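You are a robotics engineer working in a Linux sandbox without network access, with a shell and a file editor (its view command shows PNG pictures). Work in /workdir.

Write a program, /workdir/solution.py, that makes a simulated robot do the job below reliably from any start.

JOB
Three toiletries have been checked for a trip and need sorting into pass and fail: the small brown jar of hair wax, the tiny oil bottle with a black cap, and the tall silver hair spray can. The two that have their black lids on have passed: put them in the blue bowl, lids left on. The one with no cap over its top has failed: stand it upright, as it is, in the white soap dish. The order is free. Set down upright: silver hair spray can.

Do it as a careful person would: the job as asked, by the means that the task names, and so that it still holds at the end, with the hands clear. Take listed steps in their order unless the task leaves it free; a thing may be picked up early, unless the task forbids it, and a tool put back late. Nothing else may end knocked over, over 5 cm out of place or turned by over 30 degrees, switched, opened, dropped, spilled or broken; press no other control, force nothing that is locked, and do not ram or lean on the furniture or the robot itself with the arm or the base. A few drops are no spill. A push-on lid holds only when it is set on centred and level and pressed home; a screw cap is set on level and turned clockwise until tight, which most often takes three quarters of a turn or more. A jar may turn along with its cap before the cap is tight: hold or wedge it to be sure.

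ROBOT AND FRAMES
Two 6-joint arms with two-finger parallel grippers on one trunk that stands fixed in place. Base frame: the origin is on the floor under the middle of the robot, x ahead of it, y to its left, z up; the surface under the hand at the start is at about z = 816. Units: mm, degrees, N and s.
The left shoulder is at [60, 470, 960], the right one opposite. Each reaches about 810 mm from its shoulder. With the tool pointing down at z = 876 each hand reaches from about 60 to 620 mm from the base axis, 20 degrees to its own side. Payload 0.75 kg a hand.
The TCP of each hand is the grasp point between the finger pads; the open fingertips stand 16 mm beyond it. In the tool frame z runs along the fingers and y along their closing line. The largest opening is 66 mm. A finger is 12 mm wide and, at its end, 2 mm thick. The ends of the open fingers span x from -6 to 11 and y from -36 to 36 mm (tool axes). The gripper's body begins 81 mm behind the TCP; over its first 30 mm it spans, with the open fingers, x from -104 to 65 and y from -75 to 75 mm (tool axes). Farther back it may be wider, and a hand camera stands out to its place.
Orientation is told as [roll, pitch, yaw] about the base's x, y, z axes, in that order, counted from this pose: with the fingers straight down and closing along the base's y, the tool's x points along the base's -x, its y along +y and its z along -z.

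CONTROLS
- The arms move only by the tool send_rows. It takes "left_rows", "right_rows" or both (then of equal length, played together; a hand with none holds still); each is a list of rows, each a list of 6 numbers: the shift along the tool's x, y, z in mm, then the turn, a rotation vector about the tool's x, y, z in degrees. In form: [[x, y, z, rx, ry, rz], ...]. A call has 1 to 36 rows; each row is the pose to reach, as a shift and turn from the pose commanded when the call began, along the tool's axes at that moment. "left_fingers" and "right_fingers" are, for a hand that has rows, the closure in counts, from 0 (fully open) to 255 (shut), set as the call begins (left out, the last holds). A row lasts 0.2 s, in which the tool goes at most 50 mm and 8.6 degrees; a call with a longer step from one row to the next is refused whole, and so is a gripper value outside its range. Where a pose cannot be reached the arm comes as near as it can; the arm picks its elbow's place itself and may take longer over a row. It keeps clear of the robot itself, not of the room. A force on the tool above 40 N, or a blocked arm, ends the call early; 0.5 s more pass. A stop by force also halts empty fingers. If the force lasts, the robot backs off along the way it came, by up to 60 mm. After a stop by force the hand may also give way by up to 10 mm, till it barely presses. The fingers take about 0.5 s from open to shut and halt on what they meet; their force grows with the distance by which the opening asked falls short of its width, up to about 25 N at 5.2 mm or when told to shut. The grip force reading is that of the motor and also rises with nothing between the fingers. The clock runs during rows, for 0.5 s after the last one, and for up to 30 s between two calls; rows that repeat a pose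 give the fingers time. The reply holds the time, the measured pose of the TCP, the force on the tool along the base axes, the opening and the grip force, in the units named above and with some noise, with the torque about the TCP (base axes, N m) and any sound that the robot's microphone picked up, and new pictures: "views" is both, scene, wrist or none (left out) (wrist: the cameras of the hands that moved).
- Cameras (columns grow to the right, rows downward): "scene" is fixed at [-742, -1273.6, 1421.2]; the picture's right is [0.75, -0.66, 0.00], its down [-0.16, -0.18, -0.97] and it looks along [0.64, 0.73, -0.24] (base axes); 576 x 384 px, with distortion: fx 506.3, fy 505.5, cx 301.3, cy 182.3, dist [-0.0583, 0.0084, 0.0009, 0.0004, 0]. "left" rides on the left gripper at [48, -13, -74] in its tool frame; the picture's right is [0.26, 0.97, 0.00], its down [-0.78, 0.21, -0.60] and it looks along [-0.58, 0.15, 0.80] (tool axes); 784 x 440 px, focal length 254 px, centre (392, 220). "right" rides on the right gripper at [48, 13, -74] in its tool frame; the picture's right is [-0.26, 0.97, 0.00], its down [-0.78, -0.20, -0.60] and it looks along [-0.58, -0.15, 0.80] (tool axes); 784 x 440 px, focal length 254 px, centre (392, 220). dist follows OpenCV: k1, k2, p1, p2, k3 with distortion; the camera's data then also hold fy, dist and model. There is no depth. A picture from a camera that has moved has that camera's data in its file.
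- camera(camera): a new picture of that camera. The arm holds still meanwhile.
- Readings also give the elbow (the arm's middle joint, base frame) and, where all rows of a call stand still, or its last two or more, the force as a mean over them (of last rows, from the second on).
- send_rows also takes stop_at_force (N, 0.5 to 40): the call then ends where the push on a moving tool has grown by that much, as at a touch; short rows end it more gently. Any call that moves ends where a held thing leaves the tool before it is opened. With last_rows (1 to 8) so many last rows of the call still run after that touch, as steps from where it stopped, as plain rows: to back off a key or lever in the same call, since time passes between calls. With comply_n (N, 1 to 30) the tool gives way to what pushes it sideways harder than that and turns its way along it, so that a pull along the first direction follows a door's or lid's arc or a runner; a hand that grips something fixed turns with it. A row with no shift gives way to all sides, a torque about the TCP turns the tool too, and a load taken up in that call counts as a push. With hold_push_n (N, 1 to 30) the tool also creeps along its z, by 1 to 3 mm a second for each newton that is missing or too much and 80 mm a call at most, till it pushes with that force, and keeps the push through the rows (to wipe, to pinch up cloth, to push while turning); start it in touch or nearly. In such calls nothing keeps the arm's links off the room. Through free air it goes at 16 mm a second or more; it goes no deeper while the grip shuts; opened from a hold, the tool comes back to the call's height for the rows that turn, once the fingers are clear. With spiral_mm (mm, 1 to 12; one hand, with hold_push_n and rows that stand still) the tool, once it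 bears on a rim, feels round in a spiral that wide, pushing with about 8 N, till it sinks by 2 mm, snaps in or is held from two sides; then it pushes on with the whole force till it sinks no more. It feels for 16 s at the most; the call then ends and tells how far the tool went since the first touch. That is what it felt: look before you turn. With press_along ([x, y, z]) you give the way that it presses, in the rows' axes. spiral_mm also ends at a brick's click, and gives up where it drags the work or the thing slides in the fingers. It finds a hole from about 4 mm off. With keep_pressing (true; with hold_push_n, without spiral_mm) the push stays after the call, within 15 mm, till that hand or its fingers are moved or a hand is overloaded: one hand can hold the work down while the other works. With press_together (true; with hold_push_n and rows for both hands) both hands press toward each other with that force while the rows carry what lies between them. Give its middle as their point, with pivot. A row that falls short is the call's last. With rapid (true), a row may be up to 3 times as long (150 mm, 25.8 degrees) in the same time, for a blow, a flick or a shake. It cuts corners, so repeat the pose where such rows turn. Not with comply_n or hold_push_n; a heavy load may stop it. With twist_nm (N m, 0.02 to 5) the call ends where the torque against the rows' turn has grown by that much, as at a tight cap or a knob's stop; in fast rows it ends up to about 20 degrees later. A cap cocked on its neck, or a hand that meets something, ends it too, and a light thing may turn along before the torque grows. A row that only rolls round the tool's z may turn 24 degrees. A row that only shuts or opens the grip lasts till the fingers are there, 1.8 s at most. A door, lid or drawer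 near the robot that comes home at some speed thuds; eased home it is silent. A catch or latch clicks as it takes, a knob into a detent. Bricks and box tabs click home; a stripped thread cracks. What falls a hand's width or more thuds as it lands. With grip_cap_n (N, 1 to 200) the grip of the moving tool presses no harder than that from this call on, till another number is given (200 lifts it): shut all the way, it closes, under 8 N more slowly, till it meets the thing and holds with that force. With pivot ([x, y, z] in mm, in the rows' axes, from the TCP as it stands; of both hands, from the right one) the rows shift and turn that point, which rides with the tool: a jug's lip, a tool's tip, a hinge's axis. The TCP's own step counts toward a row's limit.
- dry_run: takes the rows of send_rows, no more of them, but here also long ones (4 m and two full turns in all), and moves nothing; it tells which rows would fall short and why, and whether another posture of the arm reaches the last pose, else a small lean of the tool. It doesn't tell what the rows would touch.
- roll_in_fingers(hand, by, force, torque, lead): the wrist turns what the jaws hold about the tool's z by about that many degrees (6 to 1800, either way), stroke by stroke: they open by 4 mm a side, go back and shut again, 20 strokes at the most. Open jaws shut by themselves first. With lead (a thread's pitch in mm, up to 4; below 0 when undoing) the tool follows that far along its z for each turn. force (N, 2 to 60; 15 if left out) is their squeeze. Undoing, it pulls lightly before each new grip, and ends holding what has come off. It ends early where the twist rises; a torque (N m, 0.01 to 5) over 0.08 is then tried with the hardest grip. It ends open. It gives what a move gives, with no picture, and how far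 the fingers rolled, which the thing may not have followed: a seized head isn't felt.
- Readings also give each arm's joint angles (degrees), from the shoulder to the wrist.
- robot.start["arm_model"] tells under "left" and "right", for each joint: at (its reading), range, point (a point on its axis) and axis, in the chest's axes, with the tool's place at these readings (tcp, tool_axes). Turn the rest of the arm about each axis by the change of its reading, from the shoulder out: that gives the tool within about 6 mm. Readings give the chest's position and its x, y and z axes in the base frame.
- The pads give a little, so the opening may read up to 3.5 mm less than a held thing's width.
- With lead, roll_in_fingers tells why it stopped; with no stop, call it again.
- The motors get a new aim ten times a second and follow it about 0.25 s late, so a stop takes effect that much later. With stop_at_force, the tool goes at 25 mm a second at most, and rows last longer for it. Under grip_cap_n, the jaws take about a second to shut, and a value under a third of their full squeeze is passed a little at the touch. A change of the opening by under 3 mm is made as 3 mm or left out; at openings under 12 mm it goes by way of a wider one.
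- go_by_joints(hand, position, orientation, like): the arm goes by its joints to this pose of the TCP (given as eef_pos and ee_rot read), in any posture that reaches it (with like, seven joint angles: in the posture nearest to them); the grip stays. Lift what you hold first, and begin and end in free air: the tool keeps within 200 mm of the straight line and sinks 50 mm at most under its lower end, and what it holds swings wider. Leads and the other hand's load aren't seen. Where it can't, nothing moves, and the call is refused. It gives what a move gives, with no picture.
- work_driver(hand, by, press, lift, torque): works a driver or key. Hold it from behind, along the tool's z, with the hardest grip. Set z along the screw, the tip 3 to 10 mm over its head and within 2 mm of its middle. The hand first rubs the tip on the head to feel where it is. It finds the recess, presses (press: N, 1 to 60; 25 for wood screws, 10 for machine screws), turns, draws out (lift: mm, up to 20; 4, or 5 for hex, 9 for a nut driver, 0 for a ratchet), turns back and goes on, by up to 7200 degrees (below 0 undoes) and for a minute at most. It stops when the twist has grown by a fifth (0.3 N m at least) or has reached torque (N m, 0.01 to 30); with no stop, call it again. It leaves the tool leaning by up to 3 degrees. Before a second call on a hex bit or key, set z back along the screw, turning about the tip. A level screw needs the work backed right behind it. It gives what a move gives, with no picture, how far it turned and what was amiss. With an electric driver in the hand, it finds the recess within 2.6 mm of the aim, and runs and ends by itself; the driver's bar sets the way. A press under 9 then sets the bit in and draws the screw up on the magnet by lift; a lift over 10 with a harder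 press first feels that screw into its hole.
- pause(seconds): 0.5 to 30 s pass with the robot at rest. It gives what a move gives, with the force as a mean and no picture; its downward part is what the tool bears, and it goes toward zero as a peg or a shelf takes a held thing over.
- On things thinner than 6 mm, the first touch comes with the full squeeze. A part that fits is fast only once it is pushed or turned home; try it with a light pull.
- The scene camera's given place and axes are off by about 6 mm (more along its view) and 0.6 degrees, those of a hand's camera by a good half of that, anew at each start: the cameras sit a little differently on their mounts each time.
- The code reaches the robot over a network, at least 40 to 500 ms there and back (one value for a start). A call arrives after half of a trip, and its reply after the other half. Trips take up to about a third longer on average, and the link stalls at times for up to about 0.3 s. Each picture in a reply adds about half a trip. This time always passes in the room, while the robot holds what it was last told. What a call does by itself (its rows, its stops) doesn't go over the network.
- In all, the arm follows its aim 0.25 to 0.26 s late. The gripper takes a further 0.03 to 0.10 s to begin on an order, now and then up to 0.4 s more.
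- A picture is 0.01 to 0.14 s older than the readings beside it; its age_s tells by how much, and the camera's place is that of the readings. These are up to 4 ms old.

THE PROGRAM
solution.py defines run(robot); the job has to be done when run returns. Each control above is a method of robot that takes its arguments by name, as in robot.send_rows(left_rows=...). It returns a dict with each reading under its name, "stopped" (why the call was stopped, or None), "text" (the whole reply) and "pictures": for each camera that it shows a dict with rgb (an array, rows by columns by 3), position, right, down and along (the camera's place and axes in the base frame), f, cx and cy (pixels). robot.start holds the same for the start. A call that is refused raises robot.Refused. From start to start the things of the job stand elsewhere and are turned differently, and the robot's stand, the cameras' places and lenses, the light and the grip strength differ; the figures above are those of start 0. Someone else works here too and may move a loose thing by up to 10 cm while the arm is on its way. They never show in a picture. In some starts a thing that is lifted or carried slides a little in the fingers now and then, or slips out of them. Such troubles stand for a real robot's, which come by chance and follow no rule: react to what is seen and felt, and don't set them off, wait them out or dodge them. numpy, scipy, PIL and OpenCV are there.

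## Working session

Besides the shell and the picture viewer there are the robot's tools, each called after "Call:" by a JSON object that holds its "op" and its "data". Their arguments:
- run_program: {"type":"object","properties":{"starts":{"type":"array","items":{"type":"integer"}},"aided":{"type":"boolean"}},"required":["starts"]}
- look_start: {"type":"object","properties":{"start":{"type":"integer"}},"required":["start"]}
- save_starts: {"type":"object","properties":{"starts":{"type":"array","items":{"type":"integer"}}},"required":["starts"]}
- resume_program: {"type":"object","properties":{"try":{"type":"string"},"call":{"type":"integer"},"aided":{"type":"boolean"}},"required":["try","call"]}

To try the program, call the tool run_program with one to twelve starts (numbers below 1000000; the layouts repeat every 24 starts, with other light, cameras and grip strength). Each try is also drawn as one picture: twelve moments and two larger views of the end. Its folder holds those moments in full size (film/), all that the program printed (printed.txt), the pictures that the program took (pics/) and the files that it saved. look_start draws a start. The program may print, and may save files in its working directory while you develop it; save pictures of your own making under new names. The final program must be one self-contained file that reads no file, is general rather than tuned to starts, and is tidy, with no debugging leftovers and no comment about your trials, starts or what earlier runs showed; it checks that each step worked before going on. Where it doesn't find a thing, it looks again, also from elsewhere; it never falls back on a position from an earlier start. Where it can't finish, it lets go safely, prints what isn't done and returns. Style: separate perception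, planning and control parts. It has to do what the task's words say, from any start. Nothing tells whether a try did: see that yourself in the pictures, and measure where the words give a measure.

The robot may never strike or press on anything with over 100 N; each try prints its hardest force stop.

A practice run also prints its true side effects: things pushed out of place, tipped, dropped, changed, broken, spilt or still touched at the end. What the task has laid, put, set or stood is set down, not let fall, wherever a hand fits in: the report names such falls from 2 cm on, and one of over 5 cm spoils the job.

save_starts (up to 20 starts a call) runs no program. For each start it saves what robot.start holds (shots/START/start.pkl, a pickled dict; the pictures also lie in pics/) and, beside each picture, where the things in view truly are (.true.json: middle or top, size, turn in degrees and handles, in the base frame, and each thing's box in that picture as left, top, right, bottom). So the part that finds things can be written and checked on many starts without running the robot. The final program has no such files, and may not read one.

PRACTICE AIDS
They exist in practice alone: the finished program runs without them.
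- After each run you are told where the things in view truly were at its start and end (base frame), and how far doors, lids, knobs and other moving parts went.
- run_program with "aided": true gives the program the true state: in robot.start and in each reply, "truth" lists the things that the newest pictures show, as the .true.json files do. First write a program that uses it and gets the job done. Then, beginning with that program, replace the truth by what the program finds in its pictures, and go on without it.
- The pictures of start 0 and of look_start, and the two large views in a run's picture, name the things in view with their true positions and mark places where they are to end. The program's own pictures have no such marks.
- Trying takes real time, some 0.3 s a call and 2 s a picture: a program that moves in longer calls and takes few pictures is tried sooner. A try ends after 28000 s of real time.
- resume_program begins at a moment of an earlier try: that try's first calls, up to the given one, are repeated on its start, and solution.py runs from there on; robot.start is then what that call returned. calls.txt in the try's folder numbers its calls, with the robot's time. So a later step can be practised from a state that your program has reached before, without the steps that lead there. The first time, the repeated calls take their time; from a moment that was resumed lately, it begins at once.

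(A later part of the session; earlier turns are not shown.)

View /workdir/runs/022_start63006/film.png

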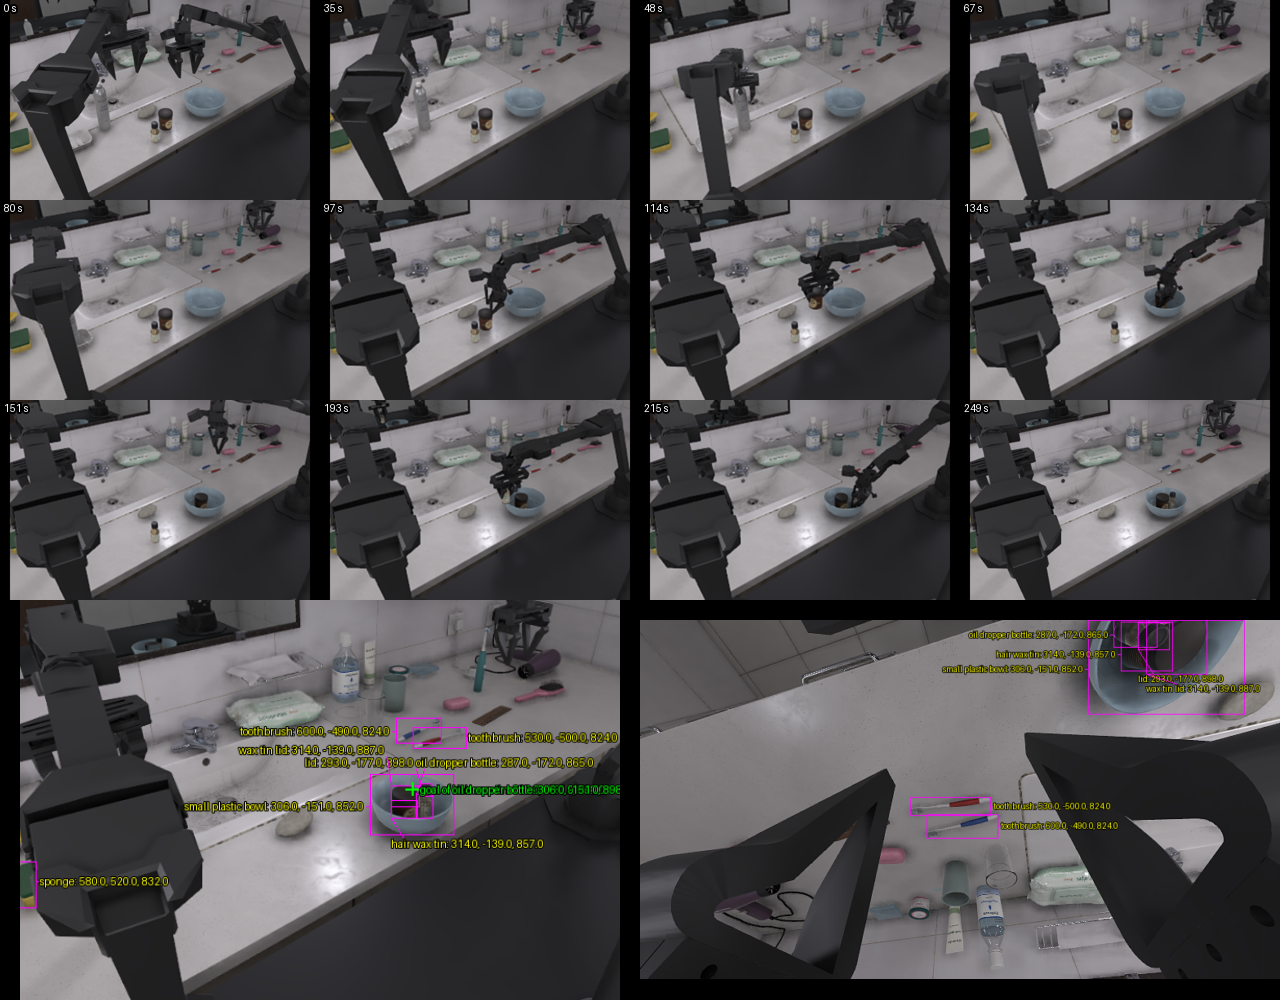

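View /workdir/runs/022_start63010/film.png

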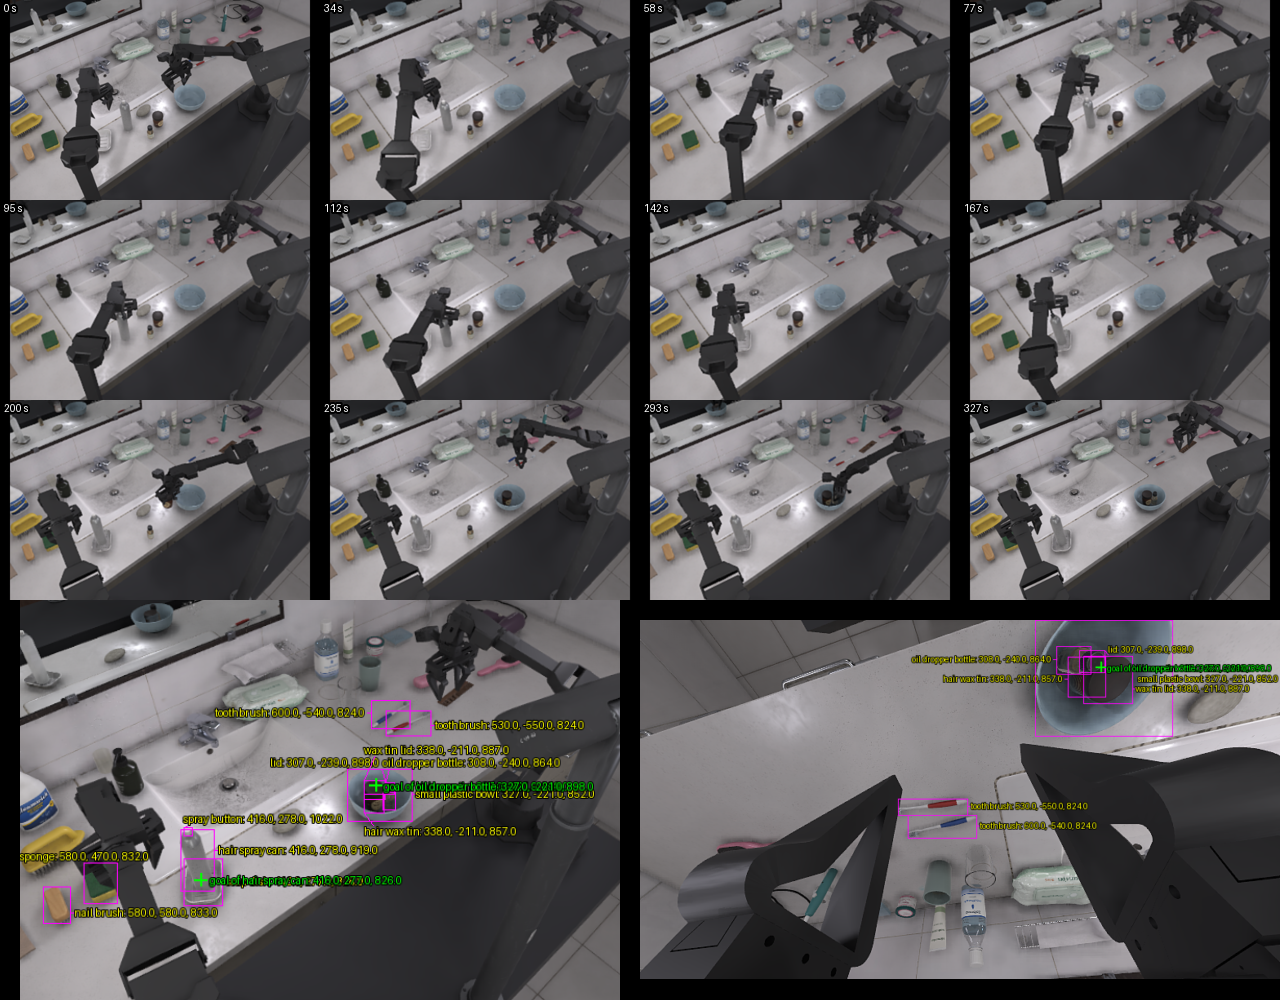

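Call:
{"op": "run_program", "data": {"starts": [63012,63013,63014,63015,63016,63017,63018,63019,63020,63021,63022,63023]}}

```text
start 63012: the program ran to its end; ended at 300 s after 140 calls; force stops 0; side effects: none; picture: runs/023_start63012/film.png
truly, at the start (base frame, mm): hair wax tin middle [294.0, 10.0, 850.0], turned -90.0 degrees; small plastic bowl middle [413.0, -173.0, 852.0], turned -76.0 degrees; oil dropper bottle middle [254.0, 90.0, 856.0], turned -90.0 degrees; hair spray can middle [416.0, 147.0, 910.0], turned 38.0 degrees; soap dish top [329.0, 264.0, 826.0], turned -28.0 degrees; spray button middle [416.0, 147.0, 1013.0], slid to -0.0 (shut 0.0, open 3.0); wax tin lid middle [294.0, 10.0, 880.0], turned -90.0 degrees; lid middle [254.0, 90.0, 890.0], turned -90.0 degrees; soap dish middle [329.0, 264.0, 828.0], turned -28.0 degrees; pumice stone middle [404.0, 20.0, 833.0], turned -90.0 degrees; sponge middle [580.0, 520.0, 832.0]
truly, at the end (base frame, mm): hair wax tin middle [426.0, -162.0, 857.0], turned -112.0 degrees; small plastic bowl middle [416.0, -172.0, 852.0], turned -76.0 degrees; oil dropper bottle middle [396.0, -190.0, 864.0], turned -127.0 degrees; hair spray can middle [334.0, 260.0, 919.0], turned 43.0 degrees; soap dish top [329.0, 264.0, 826.0], turned -28.0 degrees; spray button middle [334.0, 260.0, 1022.0], slid to -0.0 (shut 0.0, open 3.0); lid middle [397.0, -191.0, 898.0], turned -127.0 degrees; soap dish middle [329.0, 264.0, 828.0], turned -28.0 degrees; wax tin lid middle [426.0, -162.0, 887.0], turned -112.0 degrees; toothbrush middle [530.0, -500.0, 824.0], turned -95.0 degrees; sponge middle [580.0, 520.0, 832.0]; toothbrush middle [600.0, -490.0, 824.0], turned -86.0 degrees
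truly, parts that move: spray button slides from 0 (shut) to 3 (open) mm: -0 at the start, -0 to -0 on the way, -0 at the end; drain stopper slides from 0 (shut) to 11 (open) mm: -0 at the start, -0 to -0 on the way, -0 at the end; right cupboard door turns from 0 (shut) to 95 (open) degrees: 0 at the start, 0 to 0 on the way, 0 at the end; left cupboard door turns from 0 (shut) to 95 (open) degrees: 0 at the start, 0 to 0 on the way, 0 at the end
Done: the hair wax jar in the blue bowl.
Done: the oil bottle in the blue bowl.
Done: the hair spray can in the soap dish.

start 63013: the program ran to its end; ended at 257 s after 129 calls; force stops 0; side effects: none; picture: runs/023_start63013/film.png
truly, at the start (base frame, mm): hair wax tin middle [330.0, 24.0, 850.0], turned -90.0 degrees; small plastic bowl middle [333.0, -187.0, 852.0], turned -87.0 degrees; oil dropper bottle middle [290.0, 104.0, 856.0], turned -90.0 degrees; hair spray can middle [280.0, 181.0, 910.0], turned -143.0 degrees; soap dish top [347.0, 339.0, 826.0], turned -71.0 degrees; spray button middle [280.0, 181.0, 1013.0], slid to -0.0 (shut 0.0, open 3.0); wax tin lid middle [330.0, 24.0, 880.0], turned -90.0 degrees; lid middle [290.0, 104.0, 890.0], turned -90.0 degrees; soap dish middle [347.0, 339.0, 828.0], turned -71.0 degrees; pumice stone middle [440.0, 34.0, 833.0], turned -90.0 degrees; sponge middle [580.0, 470.0, 832.0]
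truly, at the end (base frame, mm): hair wax tin middle [343.0, -175.0, 857.0], turned -103.0 degrees; small plastic bowl middle [333.0, -186.0, 852.0], turned -88.0 degrees; oil dropper bottle middle [313.0, -204.0, 864.0], turned -120.0 degrees; hair spray can middle [346.0, 337.0, 919.0], turned -114.0 degrees; soap dish top [347.0, 339.0, 826.0], turned -71.0 degrees; spray button middle [346.0, 337.0, 1022.0], slid to -0.0 (shut 0.0, open 3.0); soap dish middle [347.0, 339.0, 828.0], turned -71.0 degrees; lid middle [311.0, -202.0, 898.0], turned -120.0 degrees; wax tin lid middle [343.0, -175.0, 887.0], turned -103.0 degrees; toothbrush middle [530.0, -550.0, 824.0], turned -95.0 degrees; sponge middle [580.0, 470.0, 832.0]; toothbrush middle [600.0, -540.0, 824.0], turned -86.0 degrees; nail brush middle [580.0, 580.0, 833.0], turned -5.0 degrees
truly, parts that move: spray button slides from 0 (shut) to 3 (open) mm: -0 at the start, -0 to -0 on the way, -0 at the end; right cupboard door turns from 0 (shut) to 95 (open) degrees: 0 at the start, 0 to 0 on the way, 0 at the end; left cupboard door turns from 0 (shut) to 95 (open) degrees: 0 at the start, 0 to 0 on the way, 0 at the end
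Setback: the hair spray can is not where it was.
Done: the hair wax jar in the blue bowl.
Done: the oil bottle in the blue bowl.
Done: the hair spray can in the soap dish.

start 63014: the program ran to its end; ended at 257 s after 123 calls; force stops 0; side effects: none; picture: runs/023_start63014/film.png
truly, at the start (base frame, mm): hair wax tin middle [330.0, 39.0, 850.0], turned -90.0 degrees; small plastic bowl middle [343.0, -127.0, 852.0], turned -149.0 degrees; oil dropper bottle middle [290.0, 119.0, 856.0], turned -90.0 degrees; hair spray can middle [419.0, 182.0, 910.0], turned 154.0 degrees; soap dish top [443.0, 298.0, 826.0], turned 8.0 degrees; spray button middle [419.0, 182.0, 1013.0], slid to -0.0 (shut 0.0, open 3.0); wax tin lid middle [330.0, 39.0, 880.0], turned -90.0 degrees; lid middle [290.0, 119.0, 890.0], turned -90.0 degrees; pumice stone middle [440.0, 49.0, 833.0], turned -90.0 degrees; soap dish middle [443.0, 298.0, 829.0], turned 8.0 degrees
truly, at the end (base frame, mm): hair wax tin middle [355.0, -120.0, 857.0], turned -102.0 degrees; small plastic bowl middle [346.0, -132.0, 852.0], turned -150.0 degrees; oil dropper bottle middle [330.0, -153.0, 864.0], turned -82.0 degrees; hair spray can middle [441.0, 299.0, 920.0], turned 168.0 degrees; soap dish top [443.0, 298.0, 826.0], turned 8.0 degrees; spray button middle [440.0, 300.0, 1023.0], slid to -0.0 (shut 0.0, open 3.0); lid middle [328.0, -152.0, 898.0], turned -82.0 degrees; soap dish middle [443.0, 298.0, 828.0], turned 8.0 degrees; wax tin lid middle [355.0, -120.0, 887.0], turned -102.0 degrees; toothbrush middle [530.0, -550.0, 824.0], turned -95.0 degrees; sponge middle [580.0, 470.0, 832.0]; nail brush middle [580.0, 580.0, 833.0], turned -5.0 degrees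; toothbrush middle [600.0, -540.0, 824.0], turned -86.0 degrees
truly, parts that move: spray button slides from 0 (shut) to 3 (open) mm: -0 at the start, -0 to -0 on the way, -0 at the end; soap pump slides from 0 (shut) to 15 (open) mm: -0 at the start, -0 to -0 on the way, -0 at the end; right cupboard door turns from 0 (shut) to 95 (open) degrees: 0 at the start, 0 to 0 on the way, 0 at the end; left cupboard door turns from 0 (shut) to 95 (open) degrees: 0 at the start, 0 to 0 on the way, 0 at the end
Done: the hair wax jar in the blue bowl.
Done: the oil bottle in the blue bowl.
Done: the hair spray can in the soap dish.

start 63015: the program ran to its end; ended at 245 s after 123 calls; force stops 0; side effects: none; picture: runs/023_start63015/film.png
truly, at the start (base frame, mm): hair wax tin middle [361.0, -90.0, 850.0], turned -90.0 degrees; small plastic bowl middle [402.0, -259.0, 852.0], turned 153.0 degrees; oil dropper bottle middle [321.0, -10.0, 856.0], turned -90.0 degrees; hair spray can middle [417.0, 71.0, 910.0], turned 70.0 degrees; soap dish top [309.0, 293.0, 826.0], turned 1.0 degrees; spray button middle [417.0, 71.0, 1013.0], slid to -0.0 (shut 0.0, open 3.0); lid middle [321.0, -10.0, 890.0], turned -90.0 degrees; wax tin lid middle [361.0, -90.0, 880.0], turned -90.0 degrees; soap dish middle [309.0, 293.0, 828.0], turned 1.0 degrees; pumice stone middle [471.0, -80.0, 833.0], turned -90.0 degrees
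truly, at the end (base frame, mm): hair wax tin middle [415.0, -251.0, 857.0], turned -108.0 degrees; small plastic bowl middle [402.0, -259.0, 852.0], turned 153.0 degrees; oil dropper bottle middle [377.0, -269.0, 864.0], turned -113.0 degrees; hair spray can middle [307.0, 292.0, 919.0], turned 83.0 degrees; soap dish top [309.0, 293.0, 826.0], turned 1.0 degrees; spray button middle [307.0, 292.0, 1022.0], slid to -0.0 (shut 0.0, open 3.0); lid middle [376.0, -266.0, 898.0], turned -113.0 degrees; wax tin lid middle [415.0, -251.0, 887.0], turned -108.0 degrees; soap dish middle [309.0, 293.0, 828.0], turned 1.0 degrees; sponge middle [580.0, 420.0, 832.0]; toothbrush middle [530.0, -600.0, 824.0], turned -95.0 degrees; nail brush middle [580.0, 530.0, 833.0], turned -5.0 degrees
truly, parts that move: spray button slides from 0 (shut) to 3 (open) mm: -0 at the start, -0 to -0 on the way, -0 at the end; soap pump slides from 0 (shut) to 15 (open) mm: -0 at the start, -0 to -0 on the way, -0 at the end; drain stopper slides from 0 (shut) to 11 (open) mm: -0 at the start, -0 to -0 on the way, -0 at the end; left cupboard door turns from 0 (shut) to 95 (open) degrees: 0 at the start, 0 to 0 on the way, 0 at the end; right cupboard door turns from 0 (shut) to 95 (open) degrees: 0 at the start, 0 to 0 on the way, 0 at the end
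Done: the hair wax jar in the blue bowl.
Done: the oil bottle in the blue bowl.
Done: the hair spray can in the soap dish.

start 63016: the program ran to its end; ended at 296 s after 127 calls; force stops 0; side effects: none; picture: runs/023_start63016/film.png
truly, at the start (base frame, mm): hair wax tin middle [281.0, -40.0, 850.0], turned -90.0 degrees; small plastic bowl middle [349.0, -217.0, 852.0], turned 70.0 degrees; oil dropper bottle middle [241.0, 40.0, 856.0], turned -90.0 degrees; hair spray can middle [412.0, 112.0, 910.0], turned 179.0 degrees; soap dish top [286.0, 284.0, 826.0], turned 17.0 degrees; spray button middle [412.0, 112.0, 1013.0], slid to -0.0 (shut 0.0, open 3.0); wax tin lid middle [281.0, -40.0, 880.0], turned -90.0 degrees; lid middle [241.0, 40.0, 890.0], turned -90.0 degrees; pumice stone middle [391.0, -30.0, 833.0], turned -90.0 degrees; soap dish middle [286.0, 284.0, 828.0], turned 17.0 degrees
truly, at the end (base frame, mm): hair wax tin middle [360.0, -206.0, 857.0], turned -91.0 degrees; small plastic bowl middle [349.0, -217.0, 852.0], turned 70.0 degrees; oil dropper bottle middle [330.0, -235.0, 863.0], turned -118.0 degrees; hair spray can middle [285.0, 284.0, 919.0], turned -174.0 degrees; soap dish top [286.0, 284.0, 826.0], turned 17.0 degrees; spray button middle [285.0, 284.0, 1022.0], slid to -0.0 (shut 0.0, open 3.0); lid middle [330.0, -235.0, 898.0], turned -118.0 degrees; wax tin lid middle [360.0, -206.0, 887.0], turned -91.0 degrees; soap dish middle [286.0, 284.0, 828.0], turned 17.0 degrees; toothbrush middle [530.0, -550.0, 824.0], turned -95.0 degrees; sponge middle [580.0, 470.0, 832.0]; toothbrush middle [600.0, -540.0, 824.0], turned -86.0 degrees; nail brush middle [580.0, 580.0, 833.0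], turned -5.0 degrees
truly, parts that move: spray button slides from 0 (shut) to 3 (open) mm: -0 at the start, -0 to -0 on the way, -0 at the end; soap pump slides from 0 (shut) to 15 (open) mm: -0 at the start, -0 to -0 on the way, -0 at the end; right cupboard door turns from 0 (shut) to 95 (open) degrees: 0 at the start, 0 to 0 on the way, 0 at the end; left cupboard door turns from 0 (shut) to 95 (open) degrees: 0 at the start, 0 to 0 on the way, 0 at the end
Done: the hair wax jar in the blue bowl.
Done: the oil bottle in the blue bowl.
Done: the hair spray can in the soap dish.

start 63017: the program ran to its end; ended at 272 s after 130 calls; force stops 0; side effects: none; picture: runs/023_start63017/film.png
truly, at the start (base frame, mm): hair wax tin middle [330.0, 11.0, 850.0], turned -90.0 degrees; small plastic bowl middle [346.0, -216.0, 852.0], turned 164.0 degrees; oil dropper bottle middle [290.0, 91.0, 856.0], turned -90.0 degrees; hair spray can middle [289.0, 158.0, 910.0], turned -98.0 degrees; soap dish top [434.0, 203.0, 826.0], turned -33.0 degrees; spray button middle [289.0, 158.0, 1013.0], slid to -0.0 (shut 0.0, open 3.0); lid middle [290.0, 91.0, 890.0], turned -90.0 degrees; wax tin lid middle [330.0, 11.0, 880.0], turned -90.0 degrees; soap dish middle [434.0, 203.0, 828.0], turned -33.0 degrees; pumice stone middle [440.0, 21.0, 833.0], turned -90.0 degrees
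truly, at the end (base frame, mm): hair wax tin middle [356.0, -205.0, 857.0], turned -122.0 degrees; small plastic bowl middle [346.0, -216.0, 852.0], turned 165.0 degrees; oil dropper bottle middle [325.0, -232.0, 864.0], turned -118.0 degrees; hair spray can middle [435.0, 203.0, 919.0], turned -80.0 degrees; soap dish top [434.0, 203.0, 826.0], turned -32.0 degrees; spray button middle [435.0, 203.0, 1022.0], slid to -0.0 (shut 0.0, open 3.0); lid middle [326.0, -233.0, 898.0], turned -118.0 degrees; wax tin lid middle [356.0, -205.0, 887.0], turned -122.0 degrees; soap dish middle [434.0, 203.0, 828.0], turned -32.0 degrees; toothbrush middle [530.0, -550.0, 824.0], turned -95.0 degrees; sponge middle [580.0, 470.0, 832.0]; nail brush middle [580.0, 580.0, 833.0], turned -5.0 degrees; toothbrush middle [600.0, -540.0, 824.0], turned -86.0 degrees
truly, parts that move: spray button slides from 0 (shut) to 3 (open) mm: -0 at the start, -0 to -0 on the way, -0 at the end; soap pump slides from 0 (shut) to 15 (open) mm: -0 at the start, -0 to -0 on the way, -0 at the end; right cupboard door turns from 0 (shut) to 95 (open) degrees: 0 at the start, 0 to 0 on the way, 0 at the end; left cupboard door turns from 0 (shut) to 95 (open) degrees: 0 at the start, 0 to 0 on the way, 0 at the end
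Done: the hair wax jar in the blue bowl.
Done: the oil bottle in the blue bowl.
Done: the hair spray can in the soap dish.

start 63018: the program ran to its end; ended at 279 s after 121 calls; force stops 0; side effects: none; picture: runs/023_start63018/film.png
truly, at the start (base frame, mm): hair wax tin middle [330.0, 8.0, 850.0], turned -90.0 degrees; small plastic bowl middle [312.0, -203.0, 852.0], turned -21.0 degrees; oil dropper bottle middle [290.0, 88.0, 856.0], turned -90.0 degrees; hair spray can middle [418.0, 231.0, 910.0], turned -71.0 degrees; soap dish top [280.0, 348.0, 826.0], turned -1.0 degrees; spray button middle [418.0, 231.0, 1013.0], slid to -0.0 (shut 0.0, open 3.0); wax tin lid middle [330.0, 8.0, 880.0], turned -90.0 degrees; lid middle [290.0, 88.0, 890.0], turned -90.0 degrees; pumice stone middle [440.0, 18.0, 833.0], turned -90.0 degrees; soap dish middle [280.0, 348.0, 828.0], turned -1.0 degrees
truly, at the end (base frame, mm): hair wax tin middle [323.0, -190.0, 857.0], turned -103.0 degrees; small plastic bowl middle [313.0, -202.0, 852.0], turned -21.0 degrees; oil dropper bottle middle [295.0, -221.0, 864.0], turned -110.0 degrees; hair spray can middle [280.0, 348.0, 919.0], turned -66.0 degrees; soap dish top [280.0, 348.0, 826.0], turned -1.0 degrees; spray button middle [280.0, 348.0, 1022.0], slid to -0.0 (shut 0.0, open 3.0); lid middle [294.0, -220.0, 899.0], turned -110.0 degrees; soap dish middle [280.0, 348.0, 828.0], turned -1.0 degrees; wax tin lid middle [323.0, -190.0, 887.0], turned -103.0 degrees; toothbrush middle [530.0, -550.0, 824.0], turned -95.0 degrees; sponge middle [580.0, 470.0, 832.0]; nail brush middle [580.0, 580.0, 833.0], turned -5.0 degrees
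truly, parts that move: spray button slides from 0 (shut) to 3 (open) mm: -0 at the start, -0 to -0 on the way, -0 at the end; soap pump slides from 0 (shut) to 15 (open) mm: -0 at the start, -0 to -0 on the way, -0 at the end; right cupboard door turns from 0 (shut) to 95 (open) degrees: 0 at the start, 0 to 0 on the way, 0 at the end; left cupboard door turns from 0 (shut) to 95 (open) degrees: 0 at the start, 0 to 0 on the way, 0 at the end
Done: the hair wax jar in the blue bowl.
Done: the oil bottle in the blue bowl.
Done: the hair spray can in the soap dish.

start 63019: the program ran to its end; ended at 287 s after 128 calls; force stops 0; side effects: none; picture: runs/023_start63019/film.png
truly, at the start (base frame, mm): hair wax tin middle [365.0, -40.0, 850.0], turned -90.0 degrees; small plastic bowl middle [362.0, -216.0, 852.0], turned -166.0 degrees; oil dropper bottle middle [325.0, 40.0, 856.0], turned -90.0 degrees; hair spray can middle [447.0, 239.0, 910.0], turned 133.0 degrees; soap dish top [292.0, 216.0, 826.0], turned 30.0 degrees; spray button middle [447.0, 239.0, 1013.0], slid to -0.0 (shut 0.0, open 3.0); wax tin lid middle [365.0, -40.0, 880.0], turned -90.0 degrees; lid middle [325.0, 40.0, 890.0], turned -90.0 degrees; soap dish middle [292.0, 216.0, 828.0], turned 30.0 degrees; pumice stone middle [475.0, -30.0, 833.0], turned -90.0 degrees; sponge middle [580.0, 470.0, 832.0]
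truly, at the end (base frame, mm): hair wax tin middle [371.0, -205.0, 857.0], turned -73.0 degrees; small plastic bowl middle [360.0, -216.0, 852.0], turned -165.0 degrees; oil dropper bottle middle [341.0, -234.0, 864.0], turned -115.0 degrees; hair spray can middle [292.0, 216.0, 919.0], turned 117.0 degrees; soap dish top [292.0, 216.0, 826.0], turned 30.0 degrees; spray button middle [292.0, 216.0, 1022.0], slid to -0.0 (shut 0.0, open 3.0); lid middle [341.0, -234.0, 898.0], turned -115.0 degrees; wax tin lid middle [371.0, -205.0, 887.0], turned -73.0 degrees; soap dish middle [292.0, 216.0, 828.0], turned 30.0 degrees; toothbrush middle [530.0, -550.0, 824.0], turned -95.0 degrees; sponge middle [580.0, 470.0, 832.0]; nail brush middle [580.0, 580.0, 833.0], turned -5.0 degrees; toothbrush middle [600.0, -540.0, 824.0], turned -86.0 degrees
truly, parts that move: spray button slides from 0 (shut) to 3 (open) mm: -0 at the start, -0 to -0 on the way, -0 at the end; drain stopper slides from 0 (shut) to 11 (open) mm: -0 at the start, -0 to -0 on the way, -0 at the end; left cupboard door turns from 0 (shut) to 95 (open) degrees: 0 at the start, 0 to 0 on the way, 0 at the end; soap pump slides from 0 (shut) to 15 (open) mm: -0 at the start, -0 to -0 on the way, -0 at the end
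Done: the hair wax jar in the blue bowl.
Done: the oil bottle in the blue bowl.
Done: the hair spray can in the soap dish.

start 63020: the program ran to its end; ended at 277 s after 126 calls; force stops 0; side effects: none; picture: runs/023_start63020/film.png
truly, at the start (base frame, mm): hair wax tin middle [283.0, -90.0, 850.0], turned -90.0 degrees; small plastic bowl middle [363.0, -253.0, 852.0], turned -27.0 degrees; oil dropper bottle middle [243.0, -10.0, 856.0], turned -90.0 degrees; hair spray can middle [409.0, 66.0, 910.0], turned -150.0 degrees; soap dish top [308.0, 247.0, 826.0], turned 50.0 degrees; spray button middle [409.0, 66.0, 1013.0], slid to -0.0 (shut 0.0, open 3.0); wax tin lid middle [283.0, -90.0, 880.0], turned -90.0 degrees; lid middle [243.0, -10.0, 890.0], turned -90.0 degrees; soap dish middle [308.0, 247.0, 828.0], turned 50.0 degrees; pumice stone middle [393.0, -80.0, 833.0], turned -90.0 degrees; sponge middle [580.0, 420.0, 832.0]
truly, at the end (base frame, mm): hair wax tin middle [375.0, -245.0, 857.0], turned -171.0 degrees; small plastic bowl middle [362.0, -253.0, 852.0], turned -27.0 degrees; oil dropper bottle middle [341.0, -270.0, 864.0], turned -126.0 degrees; hair spray can middle [308.0, 246.0, 919.0], turned -142.0 degrees; soap dish top [308.0, 247.0, 826.0], turned 50.0 degrees; spray button middle [308.0, 246.0, 1022.0], slid to -0.0 (shut 0.0, open 3.0); lid middle [342.0, -270.0, 899.0], turned -126.0 degrees; wax tin lid middle [375.0, -245.0, 887.0], turned -171.0 degrees; soap dish middle [308.0, 247.0, 828.0], turned 50.0 degrees; sponge middle [580.0, 420.0, 832.0]; toothbrush middle [530.0, -600.0, 824.0], turned -95.0 degrees; nail brush middle [580.0, 530.0, 833.0], turned -5.0 degrees
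truly, parts that move: spray button slides from 0 (shut) to 3 (open) mm: -0 at the start, -0 to -0 on the way, -0 at the end; right cupboard door turns from 0 (shut) to 95 (open) degrees: 0 at the start, 0 to 0 on the way, 0 at the end; left cupboard door turns from 0 (shut) to 95 (open) degrees: 0 at the start, 0 to 0 on the way, 0 at the end
Done: the hair wax jar in the blue bowl.
Done: the oil bottle in the blue bowl.
Done: the hair spray can in the soap dish.

start 63021: the program ran to its end; ended at 324 s after 152 calls; force stops 0; side effects: none; picture: runs/023_start63021/film.png
truly, at the start (base frame, mm): hair wax tin middle [410.0, -90.0, 850.0], turned -90.0 degrees; small plastic bowl middle [390.0, -261.0, 852.0], turned 82.0 degrees; oil dropper bottle middle [370.0, -10.0, 856.0], turned -90.0 degrees; hair spray can middle [505.0, 171.0, 910.0], turned 31.0 degrees; soap dish top [445.0, 309.0, 826.0], turned -106.0 degrees; lid middle [370.0, -10.0, 890.0], turned -90.0 degrees; spray button middle [505.0, 171.0, 1013.0], slid to -0.0 (shut 0.0, open 3.0); wax tin lid middle [410.0, -90.0, 880.0], turned -90.0 degrees; soap dish middle [445.0, 309.0, 828.0], turned -106.0 degrees; pumice stone middle [520.0, -80.0, 833.0], turned -90.0 degrees
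truly, at the end (base frame, mm): hair wax tin middle [405.0, -252.0, 857.0], turned -132.0 degrees; small plastic bowl middle [392.0, -260.0, 852.0], turned 82.0 degrees; oil dropper bottle middle [367.0, -270.0, 864.0], turned -122.0 degrees; hair spray can middle [446.0, 309.0, 919.0], turned 41.0 degrees; soap dish top [445.0, 309.0, 826.0], turned -106.0 degrees; spray button middle [446.0, 309.0, 1022.0], slid to -0.0 (shut 0.0, open 3.0); lid middle [367.0, -271.0, 899.0], turned -122.0 degrees; wax tin lid middle [405.0, -252.0, 887.0], turned -132.0 degrees; soap dish middle [445.0, 309.0, 828.0], turned -106.0 degrees
truly, parts that move: spray button slides from 0 (shut) to 3 (open) mm: -0 at the start, -0 to -0 on the way, -0 at the end; soap pump slides from 0 (shut) to 15 (open) mm: -0 at the start, -0 to -0 on the way, -0 at the end; drain stopper slides from 0 (shut) to 11 (open) mm: -0 at the start, -0 to -0 on the way, -0 at the end; right cupboard door turns from 0 (shut) to 95 (open) degrees: 0 at the start, 0 to 0 on the way, 0 at the end; left cupboard door turns from 0 (shut) to 95 (open) degrees: 0 at the start, 0 to 0 on the way, 0 at the end
Setback: the hair spray can has slid in the fingers.
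Done: the hair wax jar in the blue bowl.
Done: the oil bottle in the blue bowl.
Done: the hair spray can in the soap dish.

start 63022: the program ran to its end; ended at 276 s after 145 calls; force stops 0; side effects: none; picture: runs/023_start63022/film.png
truly, at the start (base frame, mm): hair wax tin middle [294.0, -40.0, 850.0], turned -90.0 degrees; small plastic bowl middle [339.0, -214.0, 852.0], turned -146.0 degrees; oil dropper bottle middle [254.0, 40.0, 856.0], turned -90.0 degrees; hair spray can middle [385.0, 58.0, 910.0], turned -18.0 degrees; soap dish top [413.0, 332.0, 826.0], turned 42.0 degrees; spray button middle [385.0, 58.0, 1013.0], slid to -0.0 (shut 0.0, open 3.0); wax tin lid middle [294.0, -40.0, 880.0], turned -90.0 degrees; lid middle [254.0, 40.0, 890.0], turned -90.0 degrees; soap dish middle [413.0, 332.0, 828.0], turned 42.0 degrees; pumice stone middle [404.0, -30.0, 833.0], turned -90.0 degrees; sponge middle [580.0, 470.0, 832.0]; nail brush middle [580.0, 580.0, 833.0], turned -5.0 degrees
truly, at the end (base frame, mm): hair wax tin middle [346.0, -203.0, 857.0], turned -108.0 degrees; small plastic bowl middle [339.0, -214.0, 852.0], turned -146.0 degrees; oil dropper bottle middle [318.0, -234.0, 866.0], turned -118.0 degrees; hair spray can middle [415.0, 332.0, 919.0], turned 9.0 degrees; soap dish top [413.0, 332.0, 826.0], turned 42.0 degrees; spray button middle [415.0, 332.0, 1022.0], slid to -0.0 (shut 0.0, open 3.0); lid middle [319.0, -235.0, 901.0], turned -118.0 degrees; wax tin lid middle [346.0, -203.0, 887.0], turned -108.0 degrees; soap dish middle [413.0, 332.0, 828.0], turned 42.0 degrees; toothbrush middle [530.0, -550.0, 824.0], turned -95.0 degrees; sponge middle [580.0, 470.0, 832.0]; nail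 brush middle [580.0, 580.0, 833.0], turned -5.0 degrees; toothbrush middle [600.0, -540.0, 824.0], turned -86.0 degrees
truly, parts that move: spray button slides from 0 (shut) to 3 (open) mm: -0 at the start, -0 to -0 on the way, -0 at the end; soap pump slides from 0 (shut) to 15 (open) mm: -0 at the start, -0 to -0 on the way, -0 at the end; left cupboard door turns from 0 (shut) to 95 (open) degrees: 0 at the start, 0 to 0 on the way, 0 at the end
Setback: the hair spray can has slid in the fingers.
Done: the hair wax jar in the blue bowl.
Done: the oil bottle in the blue bowl.
Done: the hair spray can in the soap dish.

start 63023: the program ran to its end; ended at 260 s after 129 calls; force stops 0; side effects: none; picture: runs/023_start63023/film.png
truly, at the start (base frame, mm): hair wax tin middle [346.0, -40.0, 850.0], turned -90.0 degrees; small plastic bowl middle [385.0, -208.0, 852.0], turned 5.0 degrees; oil dropper bottle middle [306.0, 40.0, 856.0], turned -90.0 degrees; hair spray can middle [391.0, 73.0, 910.0], turned -29.0 degrees; soap dish top [390.0, 190.0, 826.0], turned -76.0 degrees; spray button middle [391.0, 73.0, 1013.0], slid to -0.0 (shut 0.0, open 3.0); lid middle [306.0, 40.0, 890.0], turned -90.0 degrees; wax tin lid middle [346.0, -40.0, 880.0], turned -90.0 degrees; soap dish middle [390.0, 190.0, 828.0], turned -76.0 degrees; pumice stone middle [456.0, -30.0, 833.0], turned -90.0 degrees
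truly, at the end (base frame, mm): hair wax tin middle [396.0, -199.0, 857.0], turned -108.0 degrees; small plastic bowl middle [385.0, -208.0, 852.0], turned 6.0 degrees; oil dropper bottle middle [362.0, -223.0, 864.0], turned -67.0 degrees; hair spray can middle [390.0, 191.0, 919.0], turned -19.0 degrees; soap dish top [390.0, 190.0, 826.0], turned -76.0 degrees; spray button middle [390.0, 191.0, 1022.0], slid to -0.0 (shut 0.0, open 3.0); lid middle [362.0, -222.0, 898.0], turned -67.0 degrees; wax tin lid middle [396.0, -199.0, 887.0], turned -108.0 degrees; soap dish middle [390.0, 190.0, 828.0], turned -76.0 degrees; toothbrush middle [580.0, -550.0, 824.0], turned -95.0 degrees
truly, parts that move: spray button slides from 0 (shut) to 3 (open) mm: -0 at the start, -0 to -0 on the way, -0 at the end; right cupboard door turns from 0 (shut) to 95 (open) degrees: 0 at the start, 0 to 0 on the way, 0 at the end; left cupboard door turns from 0 (shut) to 95 (open) degrees: 0 at the start, 0 to 0 on the way, 0 at the end
Done: the hair wax jar in the blue bowl.
Done: the oil bottle in the blue bowl.
Done: the hair spray can in the soap dish.
```

```bash
cd /workdir && md5sum solution.py dev/final_v8.py && tail -8 solution.py && grep -c . solution.py && grep -l "slid" runs/02[23]_*/printed.txt | wc -l && grep -h Setback runs/02[23]_*/printed.txt | sort | uniq -c
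```

```text
88ee93e43da19ceb9490513f9258808e  solution.py
88ee93e43da19ceb9490513f9258808e  dev/final_v8.py
            self.attempt(self.park, arm)


def run(robot):
    job = Job(robot)
    job.do()
    for shape, goal in GOALS.items():
        print(f"{'Done' if shape in job.done else 'NOT DONE'}: the {shape.name} in the {goal.name}.")
1507
6
      5 Setback: the hair spray can has slid in the fingers.
      1 Setback: the hair spray can is not where it was.
      1 Setback: the hair wax jar has slid in the fingers.
      2 Setback: the oil bottle has slid in the fingers.
```

View /workdir/runs/023_start63013/film.png

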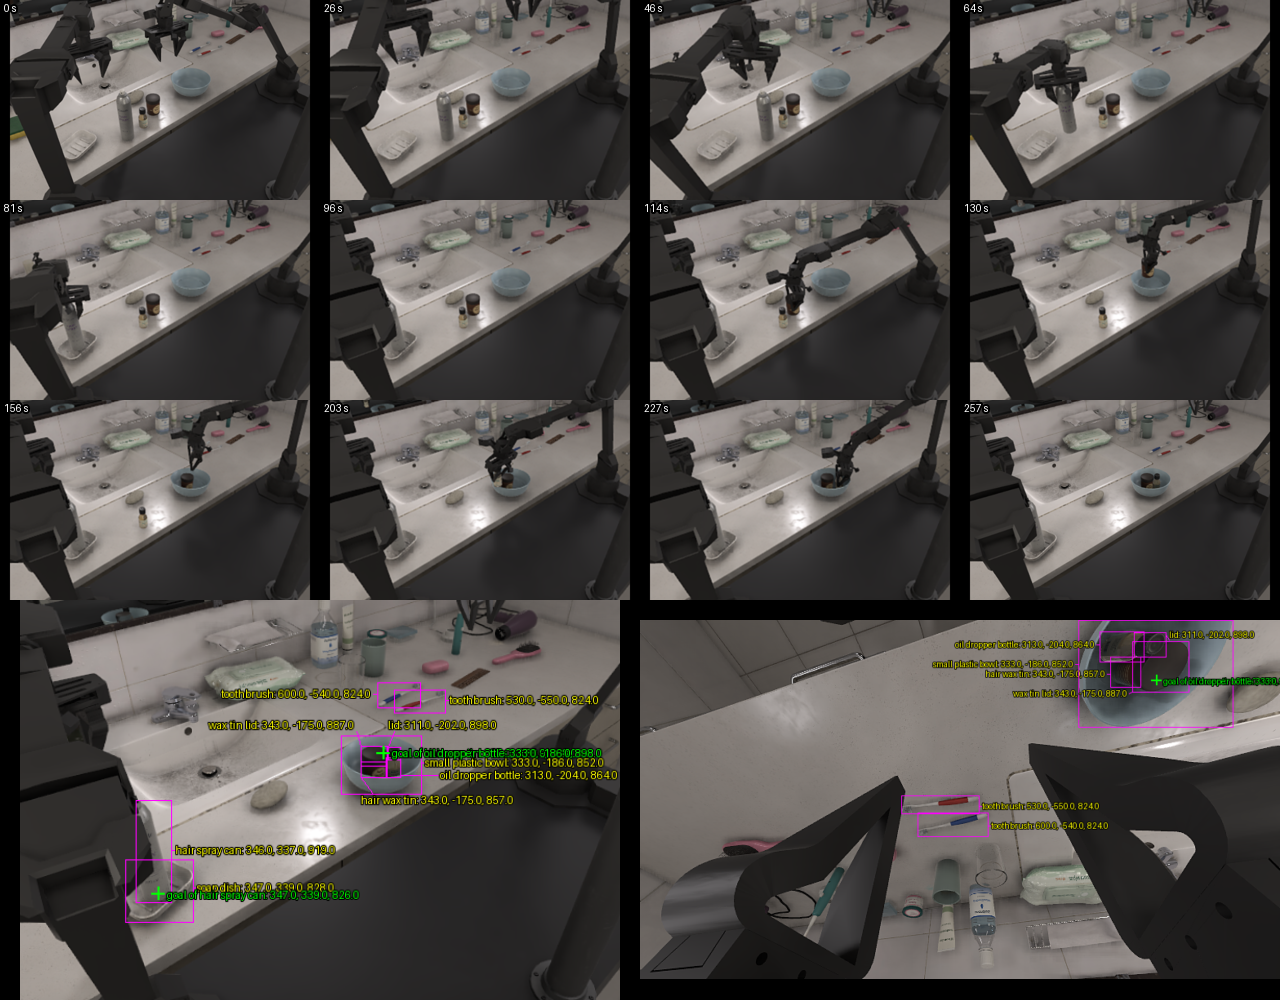

